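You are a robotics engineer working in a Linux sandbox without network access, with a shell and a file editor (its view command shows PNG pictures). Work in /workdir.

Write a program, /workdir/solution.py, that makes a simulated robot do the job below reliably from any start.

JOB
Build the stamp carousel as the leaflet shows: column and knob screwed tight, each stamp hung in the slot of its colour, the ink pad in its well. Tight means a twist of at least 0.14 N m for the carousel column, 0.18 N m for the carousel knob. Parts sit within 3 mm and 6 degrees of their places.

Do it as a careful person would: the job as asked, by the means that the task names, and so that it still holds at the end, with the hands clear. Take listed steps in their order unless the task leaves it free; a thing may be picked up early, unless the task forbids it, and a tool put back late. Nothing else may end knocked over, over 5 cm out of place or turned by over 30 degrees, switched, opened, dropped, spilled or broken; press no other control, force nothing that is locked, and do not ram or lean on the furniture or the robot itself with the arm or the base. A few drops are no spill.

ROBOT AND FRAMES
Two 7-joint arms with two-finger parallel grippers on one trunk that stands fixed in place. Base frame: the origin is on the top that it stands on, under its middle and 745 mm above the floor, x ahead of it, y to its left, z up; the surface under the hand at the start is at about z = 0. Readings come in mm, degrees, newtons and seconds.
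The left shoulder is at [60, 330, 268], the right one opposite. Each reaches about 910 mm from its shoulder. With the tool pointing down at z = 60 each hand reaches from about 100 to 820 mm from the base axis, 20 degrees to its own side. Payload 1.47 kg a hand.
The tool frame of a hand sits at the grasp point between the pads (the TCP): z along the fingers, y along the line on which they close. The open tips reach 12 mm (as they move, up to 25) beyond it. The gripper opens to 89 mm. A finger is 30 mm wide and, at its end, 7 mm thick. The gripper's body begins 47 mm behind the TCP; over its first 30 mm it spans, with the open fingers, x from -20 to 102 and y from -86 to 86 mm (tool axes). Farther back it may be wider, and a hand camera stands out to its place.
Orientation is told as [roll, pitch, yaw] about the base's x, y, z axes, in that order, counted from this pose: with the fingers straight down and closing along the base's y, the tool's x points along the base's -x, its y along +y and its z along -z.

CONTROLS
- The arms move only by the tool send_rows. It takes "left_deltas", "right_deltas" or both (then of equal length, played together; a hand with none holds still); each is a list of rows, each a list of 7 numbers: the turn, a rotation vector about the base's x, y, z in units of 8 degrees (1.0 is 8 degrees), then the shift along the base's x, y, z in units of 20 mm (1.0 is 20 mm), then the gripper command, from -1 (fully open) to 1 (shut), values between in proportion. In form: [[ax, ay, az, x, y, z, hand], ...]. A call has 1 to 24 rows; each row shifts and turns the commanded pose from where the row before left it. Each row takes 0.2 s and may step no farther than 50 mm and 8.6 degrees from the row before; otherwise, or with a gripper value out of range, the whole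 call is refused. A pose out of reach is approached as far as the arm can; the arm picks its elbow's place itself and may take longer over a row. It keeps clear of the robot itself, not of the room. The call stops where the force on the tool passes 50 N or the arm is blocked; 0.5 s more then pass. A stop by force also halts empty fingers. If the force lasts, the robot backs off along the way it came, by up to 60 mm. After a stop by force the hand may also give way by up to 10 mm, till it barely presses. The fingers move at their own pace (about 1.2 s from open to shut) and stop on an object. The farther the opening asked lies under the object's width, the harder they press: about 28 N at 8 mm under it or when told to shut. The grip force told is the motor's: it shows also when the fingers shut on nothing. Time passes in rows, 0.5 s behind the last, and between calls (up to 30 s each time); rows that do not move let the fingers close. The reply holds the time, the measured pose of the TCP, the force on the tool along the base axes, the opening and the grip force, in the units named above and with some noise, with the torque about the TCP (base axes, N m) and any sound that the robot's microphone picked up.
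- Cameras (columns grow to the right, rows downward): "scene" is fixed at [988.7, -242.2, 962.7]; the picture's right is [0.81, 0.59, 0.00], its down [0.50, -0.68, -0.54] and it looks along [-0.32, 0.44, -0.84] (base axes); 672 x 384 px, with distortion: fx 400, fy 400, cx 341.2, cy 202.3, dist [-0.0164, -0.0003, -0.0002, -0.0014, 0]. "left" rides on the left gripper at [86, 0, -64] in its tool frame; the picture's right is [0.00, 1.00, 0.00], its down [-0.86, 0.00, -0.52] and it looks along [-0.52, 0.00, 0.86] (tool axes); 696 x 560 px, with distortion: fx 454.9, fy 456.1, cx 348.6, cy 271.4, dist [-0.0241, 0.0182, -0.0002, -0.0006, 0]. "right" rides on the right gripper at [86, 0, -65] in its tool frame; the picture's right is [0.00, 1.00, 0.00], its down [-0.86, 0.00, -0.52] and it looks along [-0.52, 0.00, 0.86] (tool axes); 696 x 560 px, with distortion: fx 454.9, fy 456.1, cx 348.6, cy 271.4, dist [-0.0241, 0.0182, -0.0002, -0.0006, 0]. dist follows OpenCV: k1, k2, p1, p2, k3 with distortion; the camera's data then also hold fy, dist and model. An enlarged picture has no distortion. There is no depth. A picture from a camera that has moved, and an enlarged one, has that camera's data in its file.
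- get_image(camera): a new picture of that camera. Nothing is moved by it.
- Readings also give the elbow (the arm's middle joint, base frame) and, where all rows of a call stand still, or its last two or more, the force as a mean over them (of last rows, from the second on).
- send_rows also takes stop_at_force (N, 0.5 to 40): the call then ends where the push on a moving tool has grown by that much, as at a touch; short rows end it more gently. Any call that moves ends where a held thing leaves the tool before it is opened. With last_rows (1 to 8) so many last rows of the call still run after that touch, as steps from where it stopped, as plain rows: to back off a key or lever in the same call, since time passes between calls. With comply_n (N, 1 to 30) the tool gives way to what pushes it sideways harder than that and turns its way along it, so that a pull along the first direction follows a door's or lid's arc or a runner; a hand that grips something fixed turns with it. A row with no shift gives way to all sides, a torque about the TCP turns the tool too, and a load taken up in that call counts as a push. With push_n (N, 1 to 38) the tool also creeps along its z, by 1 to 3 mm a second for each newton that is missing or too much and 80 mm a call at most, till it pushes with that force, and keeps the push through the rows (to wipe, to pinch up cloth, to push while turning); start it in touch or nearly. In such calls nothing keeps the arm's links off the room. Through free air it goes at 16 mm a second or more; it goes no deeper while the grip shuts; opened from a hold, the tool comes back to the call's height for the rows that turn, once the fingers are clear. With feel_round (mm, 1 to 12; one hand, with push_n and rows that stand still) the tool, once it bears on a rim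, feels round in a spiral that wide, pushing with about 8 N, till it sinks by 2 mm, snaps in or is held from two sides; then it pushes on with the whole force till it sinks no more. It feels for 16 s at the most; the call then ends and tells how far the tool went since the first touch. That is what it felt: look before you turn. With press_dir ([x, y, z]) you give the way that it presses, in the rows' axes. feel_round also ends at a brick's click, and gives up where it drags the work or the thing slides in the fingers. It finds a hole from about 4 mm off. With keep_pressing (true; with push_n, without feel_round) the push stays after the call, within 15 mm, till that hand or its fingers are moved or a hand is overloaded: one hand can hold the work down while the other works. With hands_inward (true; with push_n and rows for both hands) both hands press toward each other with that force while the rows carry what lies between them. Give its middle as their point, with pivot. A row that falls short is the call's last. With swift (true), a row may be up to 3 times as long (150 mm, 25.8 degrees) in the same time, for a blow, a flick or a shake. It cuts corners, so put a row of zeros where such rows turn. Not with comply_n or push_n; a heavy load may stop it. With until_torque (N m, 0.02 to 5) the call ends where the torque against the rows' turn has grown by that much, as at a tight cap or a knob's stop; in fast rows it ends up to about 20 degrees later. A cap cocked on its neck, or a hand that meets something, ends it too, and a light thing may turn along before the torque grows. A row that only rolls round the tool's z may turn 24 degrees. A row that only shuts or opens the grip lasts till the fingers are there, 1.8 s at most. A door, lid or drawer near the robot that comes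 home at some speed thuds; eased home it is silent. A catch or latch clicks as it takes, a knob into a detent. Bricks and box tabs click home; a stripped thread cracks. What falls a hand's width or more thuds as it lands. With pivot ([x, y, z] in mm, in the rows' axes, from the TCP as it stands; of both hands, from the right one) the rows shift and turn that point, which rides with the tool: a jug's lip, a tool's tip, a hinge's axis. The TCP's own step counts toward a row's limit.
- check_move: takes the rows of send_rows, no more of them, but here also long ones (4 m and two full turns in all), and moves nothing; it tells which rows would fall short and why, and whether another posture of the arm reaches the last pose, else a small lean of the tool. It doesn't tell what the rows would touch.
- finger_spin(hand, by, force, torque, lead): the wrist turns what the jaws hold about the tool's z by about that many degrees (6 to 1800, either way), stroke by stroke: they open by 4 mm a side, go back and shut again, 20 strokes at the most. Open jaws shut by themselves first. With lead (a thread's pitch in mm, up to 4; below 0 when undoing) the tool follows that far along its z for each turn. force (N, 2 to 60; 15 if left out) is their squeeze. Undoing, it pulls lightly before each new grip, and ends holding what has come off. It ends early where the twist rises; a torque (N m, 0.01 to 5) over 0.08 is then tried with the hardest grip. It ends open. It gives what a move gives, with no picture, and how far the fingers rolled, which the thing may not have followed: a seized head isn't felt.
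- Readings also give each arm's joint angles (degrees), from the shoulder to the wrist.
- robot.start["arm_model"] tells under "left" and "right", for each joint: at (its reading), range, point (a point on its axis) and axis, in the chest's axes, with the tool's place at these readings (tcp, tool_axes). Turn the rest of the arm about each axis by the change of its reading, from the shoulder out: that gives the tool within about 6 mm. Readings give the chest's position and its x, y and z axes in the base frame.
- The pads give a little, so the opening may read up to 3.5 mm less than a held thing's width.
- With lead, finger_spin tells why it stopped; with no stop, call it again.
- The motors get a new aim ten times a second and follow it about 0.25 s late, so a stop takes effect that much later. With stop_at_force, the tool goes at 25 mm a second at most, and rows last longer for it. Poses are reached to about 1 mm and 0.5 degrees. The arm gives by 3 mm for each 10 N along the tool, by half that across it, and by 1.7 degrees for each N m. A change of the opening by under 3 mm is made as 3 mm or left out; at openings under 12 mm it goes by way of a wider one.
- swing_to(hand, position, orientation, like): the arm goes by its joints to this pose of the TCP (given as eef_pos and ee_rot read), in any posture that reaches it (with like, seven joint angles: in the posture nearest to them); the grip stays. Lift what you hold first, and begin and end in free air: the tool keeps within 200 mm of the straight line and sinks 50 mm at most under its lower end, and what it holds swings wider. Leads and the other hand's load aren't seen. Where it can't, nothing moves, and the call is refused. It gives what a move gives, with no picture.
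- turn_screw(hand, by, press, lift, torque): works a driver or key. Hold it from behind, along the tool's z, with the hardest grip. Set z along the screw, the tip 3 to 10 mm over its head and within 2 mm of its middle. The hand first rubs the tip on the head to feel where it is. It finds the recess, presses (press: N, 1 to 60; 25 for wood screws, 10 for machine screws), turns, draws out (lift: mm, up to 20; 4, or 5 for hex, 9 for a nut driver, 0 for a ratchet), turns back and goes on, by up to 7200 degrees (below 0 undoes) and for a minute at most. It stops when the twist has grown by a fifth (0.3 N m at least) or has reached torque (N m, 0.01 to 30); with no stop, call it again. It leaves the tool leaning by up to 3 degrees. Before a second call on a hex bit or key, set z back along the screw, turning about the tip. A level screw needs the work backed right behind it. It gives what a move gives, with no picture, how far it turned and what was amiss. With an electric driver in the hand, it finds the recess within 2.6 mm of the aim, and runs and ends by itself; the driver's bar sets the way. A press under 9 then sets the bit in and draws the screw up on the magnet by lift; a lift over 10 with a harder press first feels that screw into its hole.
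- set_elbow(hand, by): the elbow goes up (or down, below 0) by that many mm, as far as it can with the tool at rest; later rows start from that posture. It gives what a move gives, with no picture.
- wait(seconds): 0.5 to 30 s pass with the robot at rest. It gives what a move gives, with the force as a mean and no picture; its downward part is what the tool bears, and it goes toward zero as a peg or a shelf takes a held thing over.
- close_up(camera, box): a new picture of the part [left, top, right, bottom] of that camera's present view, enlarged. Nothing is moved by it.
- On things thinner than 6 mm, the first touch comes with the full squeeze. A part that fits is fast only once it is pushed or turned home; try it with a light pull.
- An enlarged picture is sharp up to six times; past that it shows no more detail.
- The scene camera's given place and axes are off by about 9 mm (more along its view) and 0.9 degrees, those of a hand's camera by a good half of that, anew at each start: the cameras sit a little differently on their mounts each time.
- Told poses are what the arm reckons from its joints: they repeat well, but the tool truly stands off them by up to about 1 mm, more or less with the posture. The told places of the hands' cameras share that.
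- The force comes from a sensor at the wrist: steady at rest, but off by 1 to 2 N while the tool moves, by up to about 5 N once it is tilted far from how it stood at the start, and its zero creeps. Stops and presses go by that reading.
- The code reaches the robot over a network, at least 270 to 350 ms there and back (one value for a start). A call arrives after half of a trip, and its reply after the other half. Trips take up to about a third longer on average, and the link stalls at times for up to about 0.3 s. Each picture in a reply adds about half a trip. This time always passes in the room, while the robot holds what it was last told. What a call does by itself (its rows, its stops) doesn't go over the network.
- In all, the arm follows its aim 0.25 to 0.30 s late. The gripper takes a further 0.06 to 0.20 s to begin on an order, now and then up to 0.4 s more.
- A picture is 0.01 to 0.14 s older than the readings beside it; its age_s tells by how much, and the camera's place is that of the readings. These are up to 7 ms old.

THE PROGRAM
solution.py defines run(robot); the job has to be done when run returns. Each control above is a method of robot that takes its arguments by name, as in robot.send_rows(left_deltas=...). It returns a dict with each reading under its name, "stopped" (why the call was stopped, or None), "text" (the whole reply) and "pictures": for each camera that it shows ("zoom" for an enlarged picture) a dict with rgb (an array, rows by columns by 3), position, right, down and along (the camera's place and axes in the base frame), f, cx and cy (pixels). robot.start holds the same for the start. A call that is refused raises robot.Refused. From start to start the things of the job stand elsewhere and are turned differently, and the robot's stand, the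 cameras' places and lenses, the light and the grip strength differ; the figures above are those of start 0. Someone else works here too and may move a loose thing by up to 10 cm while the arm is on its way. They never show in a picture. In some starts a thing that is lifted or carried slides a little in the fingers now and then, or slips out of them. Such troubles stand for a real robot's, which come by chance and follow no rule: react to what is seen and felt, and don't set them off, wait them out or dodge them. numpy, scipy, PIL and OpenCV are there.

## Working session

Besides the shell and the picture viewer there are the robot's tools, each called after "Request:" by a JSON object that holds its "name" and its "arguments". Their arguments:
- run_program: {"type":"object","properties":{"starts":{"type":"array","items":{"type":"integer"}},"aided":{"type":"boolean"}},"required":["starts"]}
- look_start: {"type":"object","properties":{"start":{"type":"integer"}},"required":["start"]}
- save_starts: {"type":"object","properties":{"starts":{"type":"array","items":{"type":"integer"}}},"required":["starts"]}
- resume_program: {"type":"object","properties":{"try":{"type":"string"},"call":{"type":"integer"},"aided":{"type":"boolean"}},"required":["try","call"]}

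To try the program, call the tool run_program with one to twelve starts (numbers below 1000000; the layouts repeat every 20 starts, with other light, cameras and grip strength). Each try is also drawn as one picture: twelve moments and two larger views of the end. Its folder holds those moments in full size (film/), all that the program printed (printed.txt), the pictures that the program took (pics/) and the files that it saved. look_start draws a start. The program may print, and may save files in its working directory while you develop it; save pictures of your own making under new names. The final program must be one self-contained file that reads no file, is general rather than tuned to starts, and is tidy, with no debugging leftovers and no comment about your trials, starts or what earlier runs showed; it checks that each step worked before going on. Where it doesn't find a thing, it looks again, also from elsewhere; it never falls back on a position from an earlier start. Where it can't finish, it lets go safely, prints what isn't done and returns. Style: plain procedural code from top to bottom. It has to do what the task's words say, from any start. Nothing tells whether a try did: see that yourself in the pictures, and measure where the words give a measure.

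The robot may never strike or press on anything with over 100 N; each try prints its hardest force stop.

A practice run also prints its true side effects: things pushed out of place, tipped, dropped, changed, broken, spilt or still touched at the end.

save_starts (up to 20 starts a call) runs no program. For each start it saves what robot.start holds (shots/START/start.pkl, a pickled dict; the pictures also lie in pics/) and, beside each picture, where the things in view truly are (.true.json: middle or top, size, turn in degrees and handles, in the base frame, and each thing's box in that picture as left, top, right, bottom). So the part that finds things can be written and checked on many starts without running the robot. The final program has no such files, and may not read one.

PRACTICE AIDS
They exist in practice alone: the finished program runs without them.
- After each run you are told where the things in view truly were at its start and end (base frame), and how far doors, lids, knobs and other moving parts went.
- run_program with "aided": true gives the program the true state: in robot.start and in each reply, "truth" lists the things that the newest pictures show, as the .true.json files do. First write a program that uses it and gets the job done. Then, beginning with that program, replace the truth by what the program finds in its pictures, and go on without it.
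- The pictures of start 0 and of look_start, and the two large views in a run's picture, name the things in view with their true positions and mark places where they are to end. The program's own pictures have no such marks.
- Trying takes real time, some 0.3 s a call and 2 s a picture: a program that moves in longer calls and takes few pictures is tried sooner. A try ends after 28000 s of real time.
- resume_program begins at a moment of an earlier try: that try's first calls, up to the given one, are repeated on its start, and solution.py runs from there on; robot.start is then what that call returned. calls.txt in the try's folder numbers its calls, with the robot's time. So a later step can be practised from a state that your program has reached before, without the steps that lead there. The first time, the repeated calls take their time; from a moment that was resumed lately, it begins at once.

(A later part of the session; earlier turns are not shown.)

View /workdir/v/scene0.png

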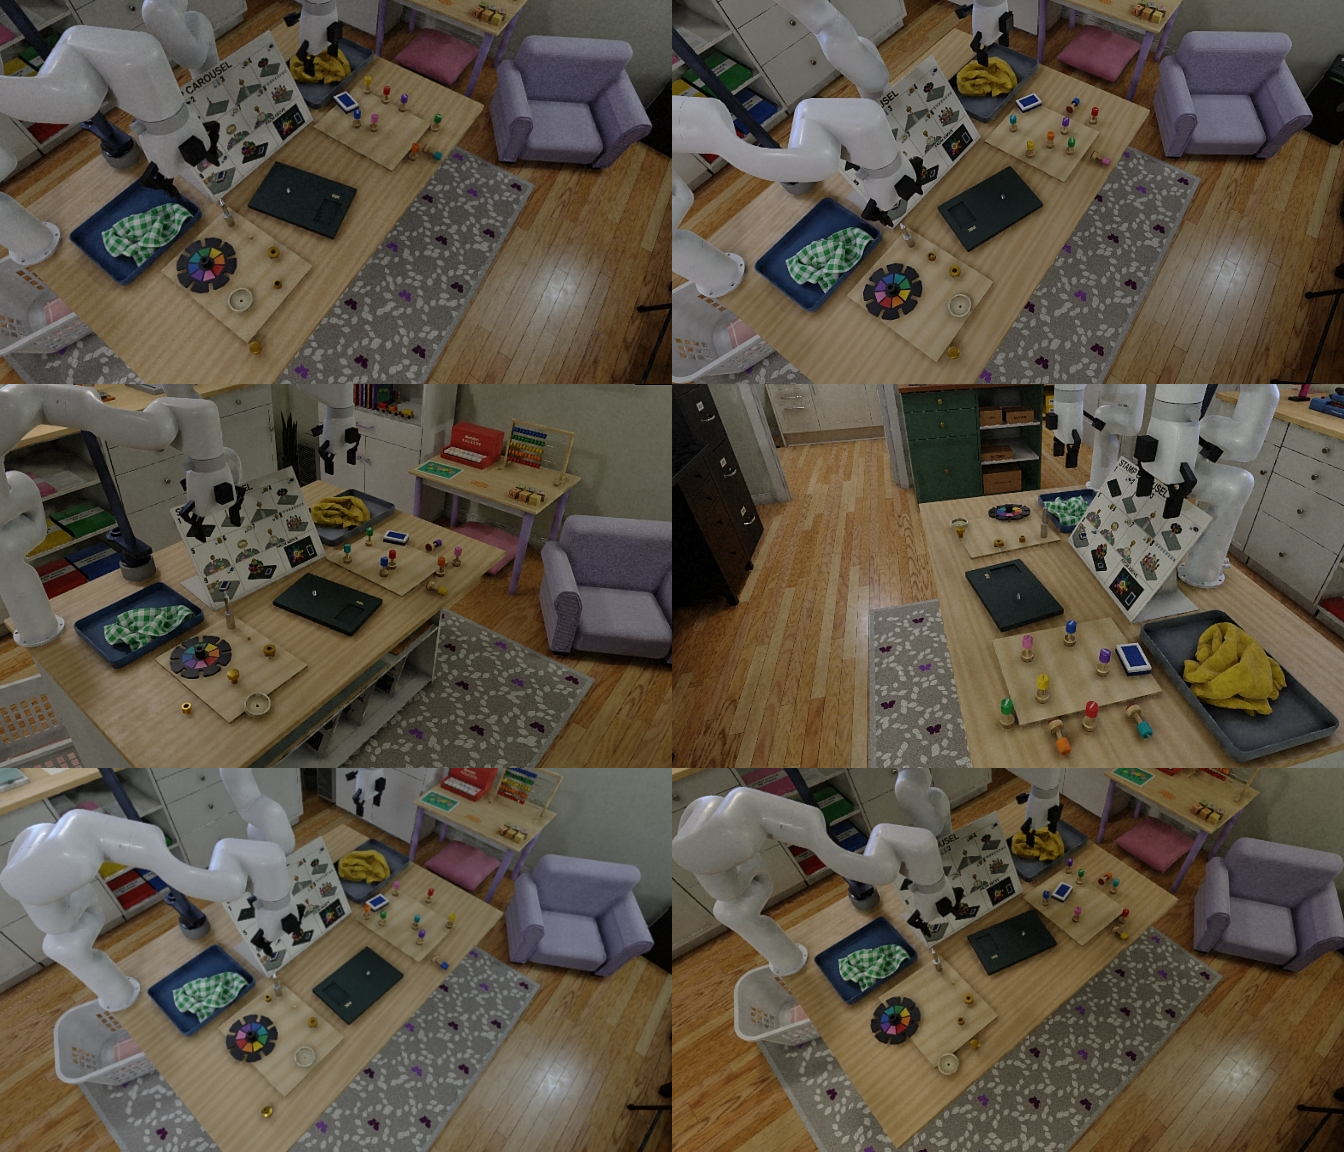

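```bash
cd /workdir; python3 -c "
import json,pickle
for s in range(20):
    t=json.load(open(f'shots/{s}/pics/000_scene.true.json'))
    d=pickle.load(open(f'shots/{s}/start.pkl','rb'))
    T={x['name']:x for x in t['things']}
    def f(n):
        if n not in T: return 'NONE'
        x=T[n]; c=x['centre']
        return '%d,%d,%d'%tuple(c)+(' T%d'%x['tilt'] if x['tilt'] else '')
    print(s,len(T),'base',f('stamp carousel base'),T['stamp carousel base']['yaw'],'| col',f('carousel column'),'| ring',f('bearing ring'),'| wh',f('slotted wheel'),'| sl',f('spacer sleeve'),'| dish',f('clip dish'),'| knob',f('carousel knob'),'| ink',f('blue ink pad tin'))
    if s>10: print('      ',' | '.join(f(n) for n in T if 'office' in n), d['left_eef_pos'],d['right_eef_pos'])
"
```

```text
0 16 base 540,200,16 14.0 | col 435,20,67 | ring 590,20,21 | wh 472,-103,22 | sl 654,-38,16 | dish 610,-121,15 | knob 718,-182,16 | ink 417,579,18
1 16 base 551,239,16 -112.0 | col 435,20,67 | ring 590,20,21 | wh 484,-109,22 | sl 510,20,16 | dish 657,-47,15 | knob 715,-147,16 | ink 426,652,18
2 16 base 553,268,16 10.0 | col 435,20,67 | ring 590,20,21 | wh 472,-103,22 | sl 587,-223,8 | dish 701,-114,13 T12 | knob 603,-101,24 | ink 487,672,18
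3 16 base 599,270,16 -81.0 | col 420,9,67 | ring 574,25,21 | wh 482,-195,22 T6 | sl 495,17,16 | dish 671,-143,15 | knob 678,-63,24 | ink 413,587,18
4 16 base 595,227,16 -93.0 | col 435,20,67 | ring 590,20,21 | wh 491,-135,22 | sl 426,-17,16 | dish 651,-71,15 | knob 684,-242,16 T180 | ink 408,549,18
5 16 base 512,271,16 -105.0 | col 435,20,67 | ring 590,20,21 | wh 492,-186,22 T6 | sl 631,-43,16 | dish 709,-149,12 T10 | knob 718,-59,16 | ink 480,555,18
6 16 base 555,242,16 -87.0 | col 435,20,67 | ring 590,20,21 | wh 472,-103,22 | sl 634,9,16 | dish 660,-129,15 | knob 592,-59,24 | ink 581,466,18
7 16 base 536,253,16 -132.0 | col 435,20,67 | ring 590,20,21 | wh 503,-153,22 | sl 710,-12,8 | dish 644,-204,12 T10 | knob 632,-74,24 | ink 445,484,18
8 16 base 615,214,16 -15.0 | col 435,20,67 | ring 590,20,21 | wh 475,-176,22 | sl 638,-29,16 | dish 629,-86,15 | knob 686,-69,24 | ink 718,633,14 T7
9 16 base 563,257,16 77.0 | col 435,20,67 | ring 590,20,21 | wh 475,-174,22 | sl 557,-27,16 | dish 713,-196,11 T9 | knob 619,-91,24 | ink 506,698,15 T7
10 16 base 589,253,16 179.0 | col 423,16,67 | ring 578,23,21 | wh 505,-132,22 | sl 632,3,16 | dish 707,-152,12 T10 | knob 668,-48,24 | ink 507,686,16 T9
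11 16 base 596,206,16 -166.0 | col 435,20,67 | ring 590,20,21 | wh 477,-181,22 | sl 510,20,16 | dish 638,-130,15 | knob 676,-64,24 | ink 669,705,14 T10
       576,503,38 | 749,573,13 T94 | 547,713,30 | 513,573,38 | 401,473,38 | 452,528,38 | 587,599,38 | 523,644,38 [437.0, 444.8, 321.3] [462.5, 3.2, 299.4]
12 16 base 551,267,16 -27.0 | col 435,20,67 | ring 590,20,21 | wh 556,-195,21 T5 | sl 533,-16,16 | dish 622,-53,15 | knob 698,-146,16 | ink 415,496,18
       568,667,38 | 440,576,38 | 458,728,13 T94 | 516,648,38 | 494,552,38 | 664,658,38 | 636,574,38 | 708,519,30 [391.1, 507.7, 313.7] [462.3, -15.6, 271.7]
13 16 base 575,268,16 91.0 | col 435,20,67 | ring 590,20,21 | wh 488,-194,21 T6 | sl 609,-36,16 | dish 630,-140,15 | knob 747,-171,16 T180 | ink 424,482,18
       579,662,38 | 559,491,38 | 632,474,38 | 599,579,38 | 670,529,38 | 451,660,38 | 362,627,30 T47 | 752,628,13 T94 [223.2, 695.7, 335.8] [390.3, 30.8, 285.5]
14 16 base 551,262,16 4.0 | col 435,20,67 | ring 590,20,21 | wh 472,-103,22 | sl 601,-222,8 | dish 650,-115,15 | knob 670,-47,24 | ink 421,529,18
       528,703,30 | 651,737,13 T94 | 469,660,38 | 567,516,38 | 572,628,38 | 705,546,30 | 649,622,38 | 598,692,30 [422.3, 481.6, 276.7] [386.4, 65.3, 316.9]
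15 16 base 617,227,16 -112.0 | col 435,20,67 | ring 590,20,21 | wh 489,-148,22 | sl 482,-8,16 | dish 635,-120,15 | knob 714,-74,16 | ink 408,580,18
       711,617,30 | 700,695,30 | 512,663,38 | 666,468,38 | 500,568,38 | 585,557,38 | 712,560,30 | 416,649,38 [194.9, 707.2, 335.9] [462.2, 14.3, 329.7]
16 16 base 569,228,16 -156.0 | col 435,20,67 | ring 590,20,21 | wh 472,-103,22 | sl 475,15,16 | dish 618,-201,12 T10 | knob 680,-57,24 | ink 487,695,15 T7
       587,512,38 | 747,530,13 T94 | 642,627,38 | 737,465,13 T94 | 658,714,30 | 426,517,38 | 706,583,30 | 750,647,13 T94 [429.8, 476.2, 260.2] [462.8, -7.4, 311.9]
17 16 base 588,238,16 31.0 | col 435,20,67 | ring 590,20,21 | wh 472,-103,22 | sl 573,-224,8 | dish 666,-191,14 T14 | knob 636,-132,24 | ink 410,543,18
       708,677,30 | 633,601,38 | 508,643,38 | 745,568,13 T94 | 654,485,38 | 714,492,30 | 645,555,38 | 568,593,38 [410.3, 492.0, 318.1] [390.8, -26.8, 322.6]
18 16 base 558,241,16 158.0 | col 435,20,67 | ring 590,20,21 | wh 480,-170,22 | sl 548,17,16 | dish 615,-113,15 | knob 678,-46,24 | ink 402,612,18
       549,619,38 | 474,671,38 | 748,467,13 T94 | 559,492,38 | 643,544,38 | 451,490,38 | 711,613,30 | 563,692,30 [423.0, 455.3, 294.7] [388.9, 45.5, 339.2]
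19 16 base 559,245,16 -142.0 | col 435,20,67 | ring 590,20,21 | wh 481,-174,22 | sl 510,20,16 | dish 657,-111,15 | knob 688,-47,24 | ink 433,474,18
       709,620,30 | 715,674,30 | 426,562,38 | 456,652,38 | 556,708,30 | 575,576,38 | 662,528,38 | 714,470,30 [352.4, 472.7, 351.6] [462.9, -4.4, 340.6]
```

```bash
cd /workdir; cat > solution.py <<'EOF'
import numpy as np
def run(robot):
    r=robot.send_rows(right_deltas=[[0,0,0,0,-2,0,-1]]*7)
    print(r['text']); print(r.keys(), r['pictures'].keys())
    r=robot.get_image(camera='scene')
    print(r['text'])
    r=robot.close_up(camera='scene',box=[160,70,340,230])
    print(r['text'], r['pictures']['zoom']['rgb'].shape, {k:v for k,v in r['pictures']['zoom'].items() if k!='rgb'})
    for b in ([165,100,245,170],[235,75,315,145],[180,160,260,230],[250,130,330,200]):
        r=robot.close_up(camera='scene',box=b)
        print(r['text'], r['pictures']['zoom']['rgb'].shape)
EOF
```

```text
(no output)
```

Request:
{"name": "run_program", "arguments": {"starts": [2]}}

```text
start 2: the program ran to its end; ended at 6 s after 7 calls; force stops 0; side effects: none; picture: runs/002_start2/film.png
truly, at the start (base frame, mm): stamp carousel base middle [553.0, 268.0, 16.0], turned 10.0 degrees; bearing ring middle [590.0, 20.0, 21.0], turned 0.0 degrees; red office stamp middle [577.0, 532.0, 38.0], turned -155.0 degrees; orange office stamp middle [705.0, 608.0, 30.0], turned 177.0 degrees; yellow office stamp middle [749.0, 525.0, 13.0], turned -89.0 degrees; green office stamp middle [437.0, 592.0, 38.0], turned -56.0 degrees; teal office stamp middle [451.0, 466.0, 38.0], turned 59.0 degrees; blue office stamp middle [584.0, 483.0, 38.0], turned -172.0 degrees; purple office stamp middle [603.0, 726.0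, 13.0], turned -167.0 degrees; pink office stamp middle [711.0, 690.0, 30.0], turned -21.0 degrees; slotted wheel middle [472.0, -103.0, 22.0], turned 100.0 degrees; spacer sleeve middle [587.0, -223.0, 8.0], turned 64.0 degrees; clip dish middle [701.0, -114.0, 13.0], turned -167.0 degrees; blue ink pad tin middle [487.0, 672.0, 18.0], turned 110.0 degrees; carousel column middle [435.0, 20.0, 67.0], turned 0.0 degrees; carousel knob middle [603.0, -101.0, 24.0], turned -169.0 degrees
truly, at the end (base frame, mm): stamp carousel base middle [553.0, 268.0, 16.0], turned 10.0 degrees; bearing ring middle [590.0, 20.0, 21.0], turned 0.0 degrees; red office stamp middle [577.0, 532.0, 38.0], turned -155.0 degrees; orange office stamp middle [705.0, 608.0, 30.0], turned 177.0 degrees; yellow office stamp middle [749.0, 525.0, 13.0], turned -89.0 degrees; green office stamp middle [437.0, 592.0, 38.0], turned -56.0 degrees; teal office stamp middle [451.0, 466.0, 38.0], turned 59.0 degrees; blue office stamp middle [584.0, 483.0, 38.0], turned -172.0 degrees; purple office stamp middle [603.0, 726.0, 13.0], turned -167.0 degrees; pink office stamp middle [711.0, 690.0, 30.0], turned -21.0 degrees; slotted wheel middle [472.0, -103.0, 22.0], turned 100.0 degrees; spacer sleeve middle [587.0, -223.0, 8.0], turned 64.0 degrees; clip dish middle [701.0, -114.0, 13.0], turned -167.0 degrees; blue ink pad tin middle [487.0, 672.0, 18.0], turned 110.0 degrees; carousel column middle [435.0, 20.0, 67.0], turned 0.0 degrees; carousel knob middle [603.0, -101.0, 24.0], turned -169.0 degrees
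time: 2.9
left_eef_pos: [380.1, 515.8, 295.5]
left_ee_rot: [0.0, 0.0, 0.0]
left_wrist_force: [0.2, 0.0, 0.1]
left_moment: [0.0, 0.03, 0.0]
left_opening: 88.9
left_grip_force: 0.0
left_joint angles: [-49.8, -22.2, 16.6, 126.7, 6.4, 74.7, 143.9]
left_elbow: [30.1, 272.0, 558.0]
right_eef_pos: [463.5, -267.6, 322.4]
right_ee_rot: [0.0, 0.0, 0.0]
right_wrist_force: [-0.3, -0.3, -0.1]
right_moment: [0.03, -0.05, 0.0]
right_opening: 88.9
right_grip_force: 0.0
right_joint angles: [15.4, -13.9, -5.8, 115.9, -1.4, 77.9, -169.9]
right_elbow: [41.8, -340.1, 564.9]
right joints allow a turn about the tool's z of: [350.0, -10.0]
chest position: [0.1, -0.1, 268.2]
chest axes: [[1.0, 0.0, 0.0], [0.0, 1.0, 0.0], [0.0, 0.0, 1.0]]
dict_keys(['stopped', 'text', 'time', 'left_eef_pos', 'left_ee_rot', 'left_wrist_force', 'left_moment', 'left_opening', 'left_grip_force', 'left_joint angles', 'left_elbow', 'right_eef_pos', 'right_ee_rot', 'right_wrist_force', 'right_moment', 'right_opening', 'right_grip_force', 'right_joint angles', 'right_elbow', "right joints allow a turn about the tool's z of", 'chest position', 'chest axes', 'pictures']) dict_keys([])
taken
2.40 times; it has an f, cx and cy of its own (384, 672, 3) {'position': array([1389.3, -583. ,  909.1]), 'right': array([0.7459, 0.666 , 0.    ]), 'down': array([ 0.3886, -0.4352, -0.8121]), 'along': array([-0.5409,  0.6058, -0.5835]), 'f': 1256.1, 'cx': 554.7, 'cy': 317.4, 'age_s': 0.051}
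5.48 times; it has an f, cx and cy of its own (384, 672, 3)
5.48 times; it has an f, cx and cy of its own (384, 672, 3)
5.48 times; it has an f, cx and cy of its own (384, 672, 3)
5.49 times; it has an f, cx and cy of its own (384, 672, 3)
```

```bash
cd /workdir; ls runs/002_start2 runs/002_start2/pics; cat runs/002_start2/calls.txt; python3 -c "
from PIL import Image
import glob
fs=sorted(glob.glob('runs/002_start2/pics/*zoom*.png'))
im=Image.new('RGB',(672*2,384*2))
for i,f in enumerate(fs[1:5]): im.paste(Image.open(f),((i%2)*672,(i//2)*384))
im.save('v/a.png')
Image.open(fs[0]).resize((1344,768),Image.LANCZOS).save('v/b.png')
"
```

```text
runs/002_start2:
calls.txt
film
film.png
pics
printed.txt
solution.py

runs/002_start2/pics:
000_left.json
000_left.png
000_right.json
000_right.png
000_scene.json
000_scene.png
002_scene.json
002_scene.png
003_zoom.json
003_zoom.png
004_zoom.json
004_zoom.png
005_zoom.json
005_zoom.png
006_zoom.json
006_zoom.png
007_zoom.json
007_zoom.png
1 2.9 s send_rows
2 3.2 s get_image
3 3.7 s close_up
4 4.1 s close_up
5 4.6 s close_up
6 5.0 s close_up
7 5.5 s close_up
```

View /workdir/v/a.png

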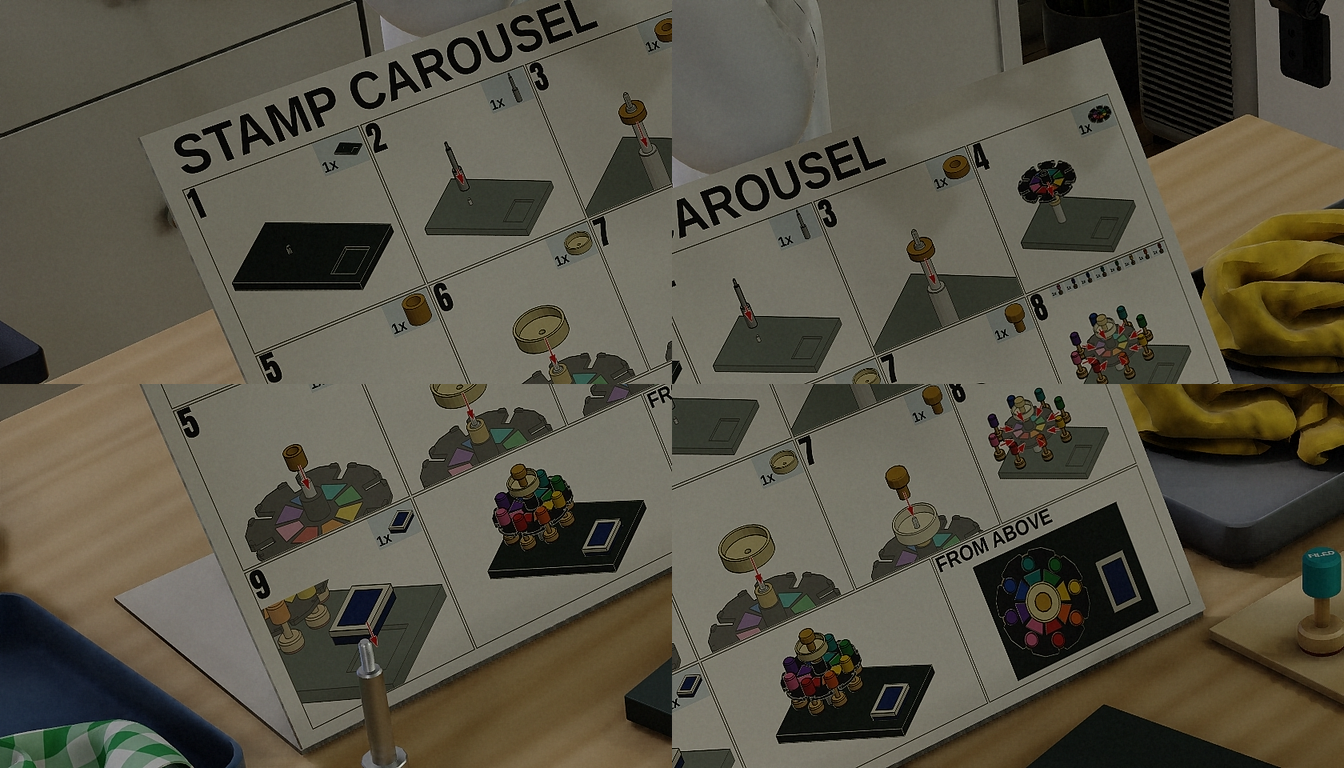

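```bash
cd /workdir; cat > solution.py <<'EOF'
import numpy as np
def zoom(robot,cam,p,P,half):
    d=np.array(P)-p['position']
    z=d@p['along']; u=p['cx']+p['f']*(d@p['right'])/z; v=p['cy']+p['f']*(d@p['down'])/z
    h=half*p['f']/z
    H,W=p['rgb'].shape[:2]
    w=h*W/H
    r=robot.close_up(camera=cam,box=[int(u-w),int(v-h),int(u+w),int(v+h)])
    print(r['text'])
def run(robot):
    print(robot.start.keys()); print(robot.start.get('truth'))
    r=robot.send_rows(right_deltas=[[0,0,0,0,-2,0,-1]]*7)
    p=robot.get_image(camera='scene')['pictures']['scene']
    for P,h in (([435,20,67],70),([590,20,21],60),([472,-103,22],70),([587,-223,8],60),([701,-114,13],60),([603,-101,24],60),([553,268,16],90),([730,560,20],70),([487,672,18],70)):
        zoom(robot,'scene',p,P,h)
EOF
```

```text
(no output)
```

Request:
{"name": "run_program", "arguments": {"starts": [2], "aided": true}}

```text
start 2: the program ran to its end; ended at 8 s after 11 calls; force stops 0; side effects: none; picture: runs/003_start2/film.png
truly, at the start (base frame, mm): stamp carousel base middle [553.0, 268.0, 16.0], turned 10.0 degrees; bearing ring middle [590.0, 20.0, 21.0], turned 0.0 degrees; red office stamp middle [577.0, 532.0, 38.0], turned -155.0 degrees; orange office stamp middle [705.0, 608.0, 30.0], turned 177.0 degrees; yellow office stamp middle [749.0, 525.0, 13.0], turned -89.0 degrees; green office stamp middle [437.0, 592.0, 38.0], turned -56.0 degrees; teal office stamp middle [451.0, 466.0, 38.0], turned 59.0 degrees; blue office stamp middle [584.0, 483.0, 38.0], turned -172.0 degrees; purple office stamp middle [603.0, 726.0, 13.0], turned -167.0 degrees; pink office stamp middle [711.0, 690.0, 30.0], turned -21.0 degrees; slotted wheel middle [472.0, -103.0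, 22.0], turned 100.0 degrees; spacer sleeve middle [587.0, -223.0, 8.0], turned 64.0 degrees; clip dish middle [701.0, -114.0, 13.0], turned -167.0 degrees; blue ink pad tin middle [487.0, 672.0, 18.0], turned 110.0 degrees; carousel column middle [435.0, 20.0, 67.0], turned 0.0 degrees; carousel knob middle [603.0, -101.0, 24.0], turned -169.0 degrees
truly, at the end (base frame, mm): stamp carousel base middle [553.0, 268.0, 16.0], turned 10.0 degrees; bearing ring middle [590.0, 20.0, 21.0], turned 0.0 degrees; red office stamp middle [577.0, 532.0, 38.0], turned -155.0 degrees; orange office stamp middle [705.0, 608.0, 30.0], turned 177.0 degrees; yellow office stamp middle [749.0, 525.0, 13.0], turned -89.0 degrees; green office stamp middle [437.0, 592.0, 38.0], turned -56.0 degrees; teal office stamp middle [451.0, 466.0, 38.0], turned 59.0 degrees; blue office stamp middle [584.0, 483.0, 38.0], turned -172.0 degrees; purple office stamp middle [603.0, 726.0, 13.0], turned -167.0 degrees; pink office stamp middle [711.0, 690.0, 30.0], turned -21.0 degrees; slotted wheel middle [472.0, -103.0, 22.0], turned 100.0 degrees; spacer sleeve middle [587.0, -223.0, 8.0], turned 64.0 degrees; clip dish middle [701.0, -114.0, 13.0], turned -167.0 degrees; blue ink pad tin middle [487.0, 672.0, 18.0], turned 110.0 degrees; carousel column middle [435.0, 20.0, 67.0], turned 0.0 degrees; carousel knob middle [603.0, -101.0, 24.0], turned -169.0 degrees
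, 21.0], 'size': [30.0, 30.0, 8.0], 'yaw': 0.0, 'tilt': 0, 'foot_top_z': [17.0, 25.0]}, {'name': 'red office stamp', 'centre': [577.0, 532.0, 38.0], 'size': [28.0, 28.0, 60.0], 'yaw': -155.0, 'tilt': 0, 'foot_top_z': [8.0, 68.0]}, {'name': 'orange office stamp', 'centre': [705.0, 608.0, 30.0], 'size': [28.0, 28.0, 60.0], 'yaw': 177.0, 'tilt': 0, 'foot_top_z': [0.0, 60.0]}, {'name': 'yellow office stamp', 'centre': [749.0, 525.0, 13.0], 'size': [28.0, 28.0, 60.0], 'yaw': -89.0, 'tilt': 94, 'foot_top_z': [-9.0, 34.0]}, {'name': 'green office stamp', 'centre': [437.0, 592.0, 38.0], 'size': [28.0, 28.0, 60.0], 'yaw': -56.0, 'tilt': 0, 'foot_top_z': [8.0, 68.0]}, {'name': 'teal office stamp', 'centre': [451.0, 466.0, 38.0], 'size': [28.0, 28.0, 60.0], 'yaw': 59.0, 'tilt': 0, 'foot_top_z': [8.0, 68.0]}, {'name': 'blue office stamp', 'centre': [584.0, 483.0, 38.0], 'size': [28.0, 28.0, 60.0], 'yaw': -172.0, 'tilt': 0, 'foot_top_z': [8.0, 68.0]}, {'name': 'purple office stamp', 'centre': [603.0, 726.0, 13.0], 'size': [28.0, 28.0, 60.0], 'yaw': -167.0, 'tilt': 94, 'foot_top_z': [-6.0, 31.0]}, {'name': 'pink office stamp', 'centre': [711.0, 690.0, 30.0], 'size': [28.0, 28.0, 60.0], 'yaw': -21.0, 'tilt': 0, 'foot_top_z': [0.0, 60.0]}, {'name': 'slotted wheel', 'centre': [472.0, -103.0, 22.0], 'size': [150.0, 150.0, 28.0], 'yaw': 100.0, 'tilt': 0, 'foot_top_z': [8.0, 36.0]}, {'name': 'spacer sleeve', 'centre': [587.0, -223.0, 8.0], 'size': [20.0, 20.0, 16.0], 'yaw': 64.0, 'tilt': 0, 'foot_top_z': [0.0, 16.0]}, {'name': 'clip dish', 'centre': [701.0, -114.0, 13.0], 'size': [58.0, 58.0, 14.0], 'yaw': -167.0, 'tilt': 12, 'foot_top_z': [-1.0, 27.0]}, {'name': 'blue ink pad tin', 'centre': [487.0, 672.0, 18.0], 'size': [51.0, 77.0, 20.0], 'yaw': 110.0, 'tilt': 0, 'foot_top_z': [8.0, 28.0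]}, {'name': 'carousel column', 'centre': [435.0, 20.0, 67.0], 'size': [22.0, 22.0, 119.0], 'yaw': 0.0, 'tilt': 0, 'foot_top_z': [8.0, 127.0]}, {'name': 'carousel knob', 'centre': [603.0, -101.0, 24.0], 'size': [28.0, 28.0, 32.0], 'yaw': -169.0, 'tilt': 0, 'foot_top_z': [8.0, 40.0]}]
7.10 times; it has an f, cx and cy of its own
7.99 times; it has an f, cx and cy of its own
6.83 times; it has an f, cx and cy of its own
7.05 times; it has an f, cx and cy of its own
7.21 times; it has an f, cx and cy of its own
7.45 times; it has an f, cx and cy of its own
6.05 times; it has an f, cx and cy of its own
8.15 times; it has an f, cx and cy of its own
9.32 times; it has an f, cx and cy of its own
```

```bash
cd /workdir; cat > mont.py <<'EOF'
import sys,glob
from PIL import Image
import numpy as np
def mont(fs,out,cols=2,scale=1.0,gamma=0.7):
    ims=[Image.open(f).convert('RGB') for f in fs]
    ims=[i.resize((int(i.width*scale),int(i.height*scale)),Image.LANCZOS) for i in ims]
    w=max(i.width for i in ims);h=max(i.height for i in ims)
    rows=(len(ims)+cols-1)//cols
    im=Image.new('RGB',(w*cols,h*rows))
    for k,i in enumerate(ims): im.paste(i,((k%cols)*w,(k//cols)*h))
    a=(255*(np.array(im)/255.)**gamma).astype(np.uint8)
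    Image.fromarray(a).save(out)
if __name__=='__main__':
    mont(sys.argv[4:],sys.argv[1],int(sys.argv[2]),float(sys.argv[3]))
EOF
python3 mont.py v/a.png 3 0.9 runs/003_start2/pics/*zoom.png
```

```text
(no output)
```

View /workdir/v/a.png

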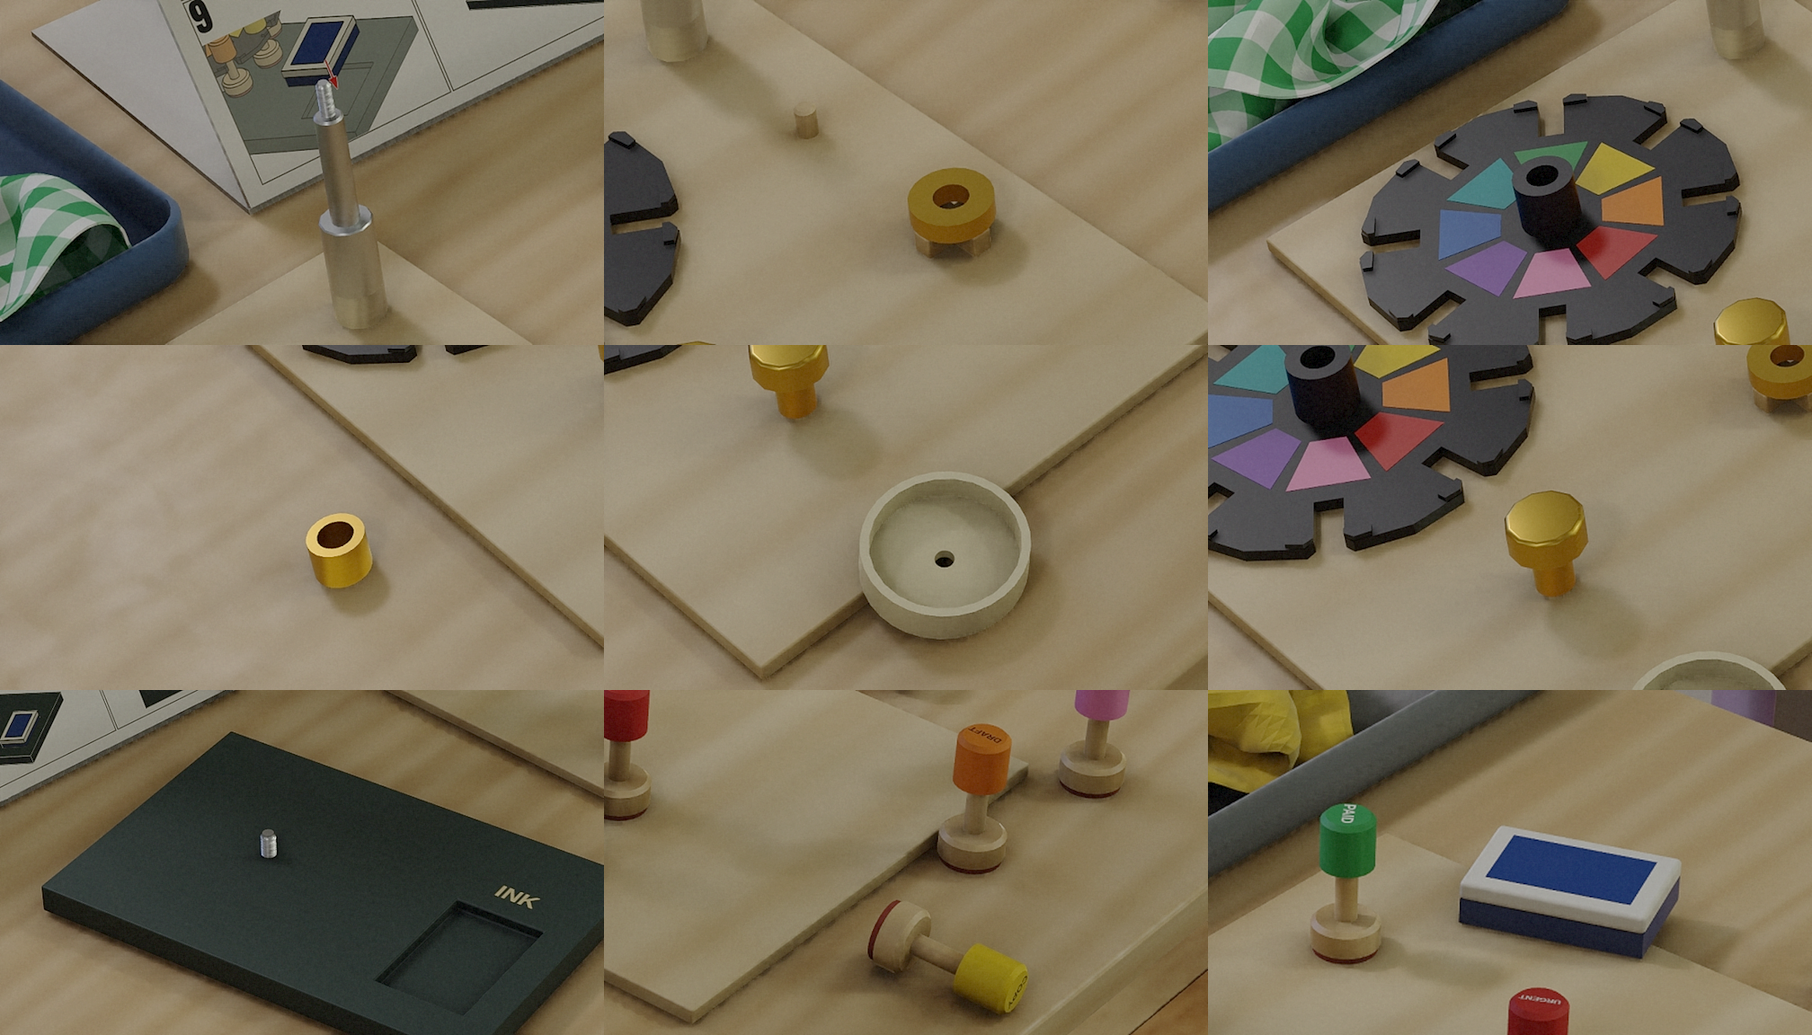

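View /workdir/runs/003_start2/film.png

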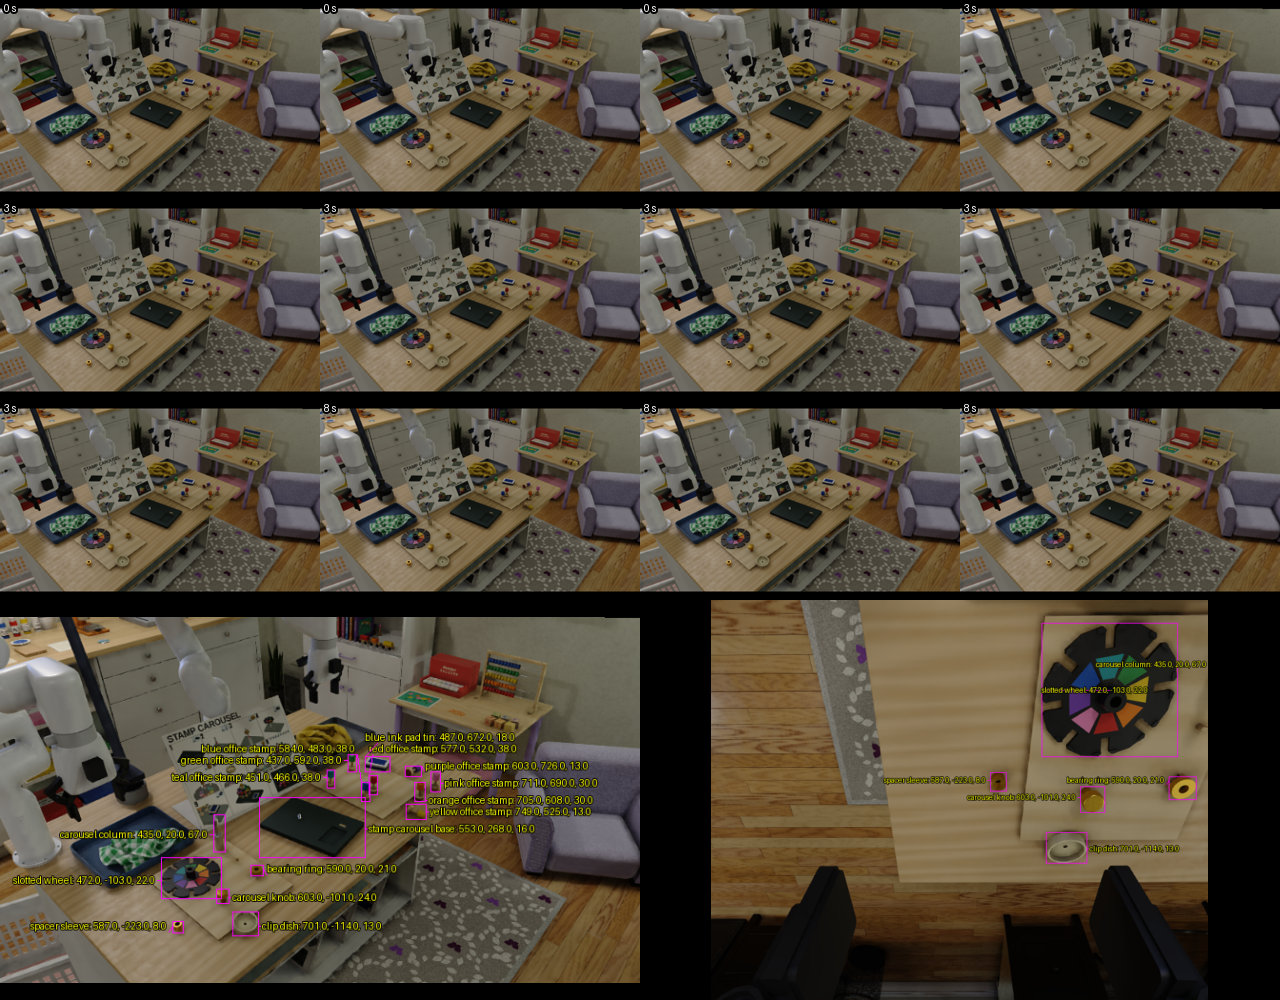

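```bash
cd /workdir; python3 mont.py v/a.png 5 0.55 $(for i in $(seq 0 19); do echo shots/$i/pics/000_right.png; done); python3 - <<'EOF'
import sys; sys.path.insert(0,'/workdir')
from mont import mont
mont([f'/workdir/shots/{i}/pics/000_right.png' for i in range(20)],'/workdir/v/a.png',5,0.5,1.0)
mont([f'/workdir/shots/{i}/pics/000_left.png' for i in range(20)],'/workdir/v/b.png',5,0.5,1.0)
EOF
```

```text
(no output)
```

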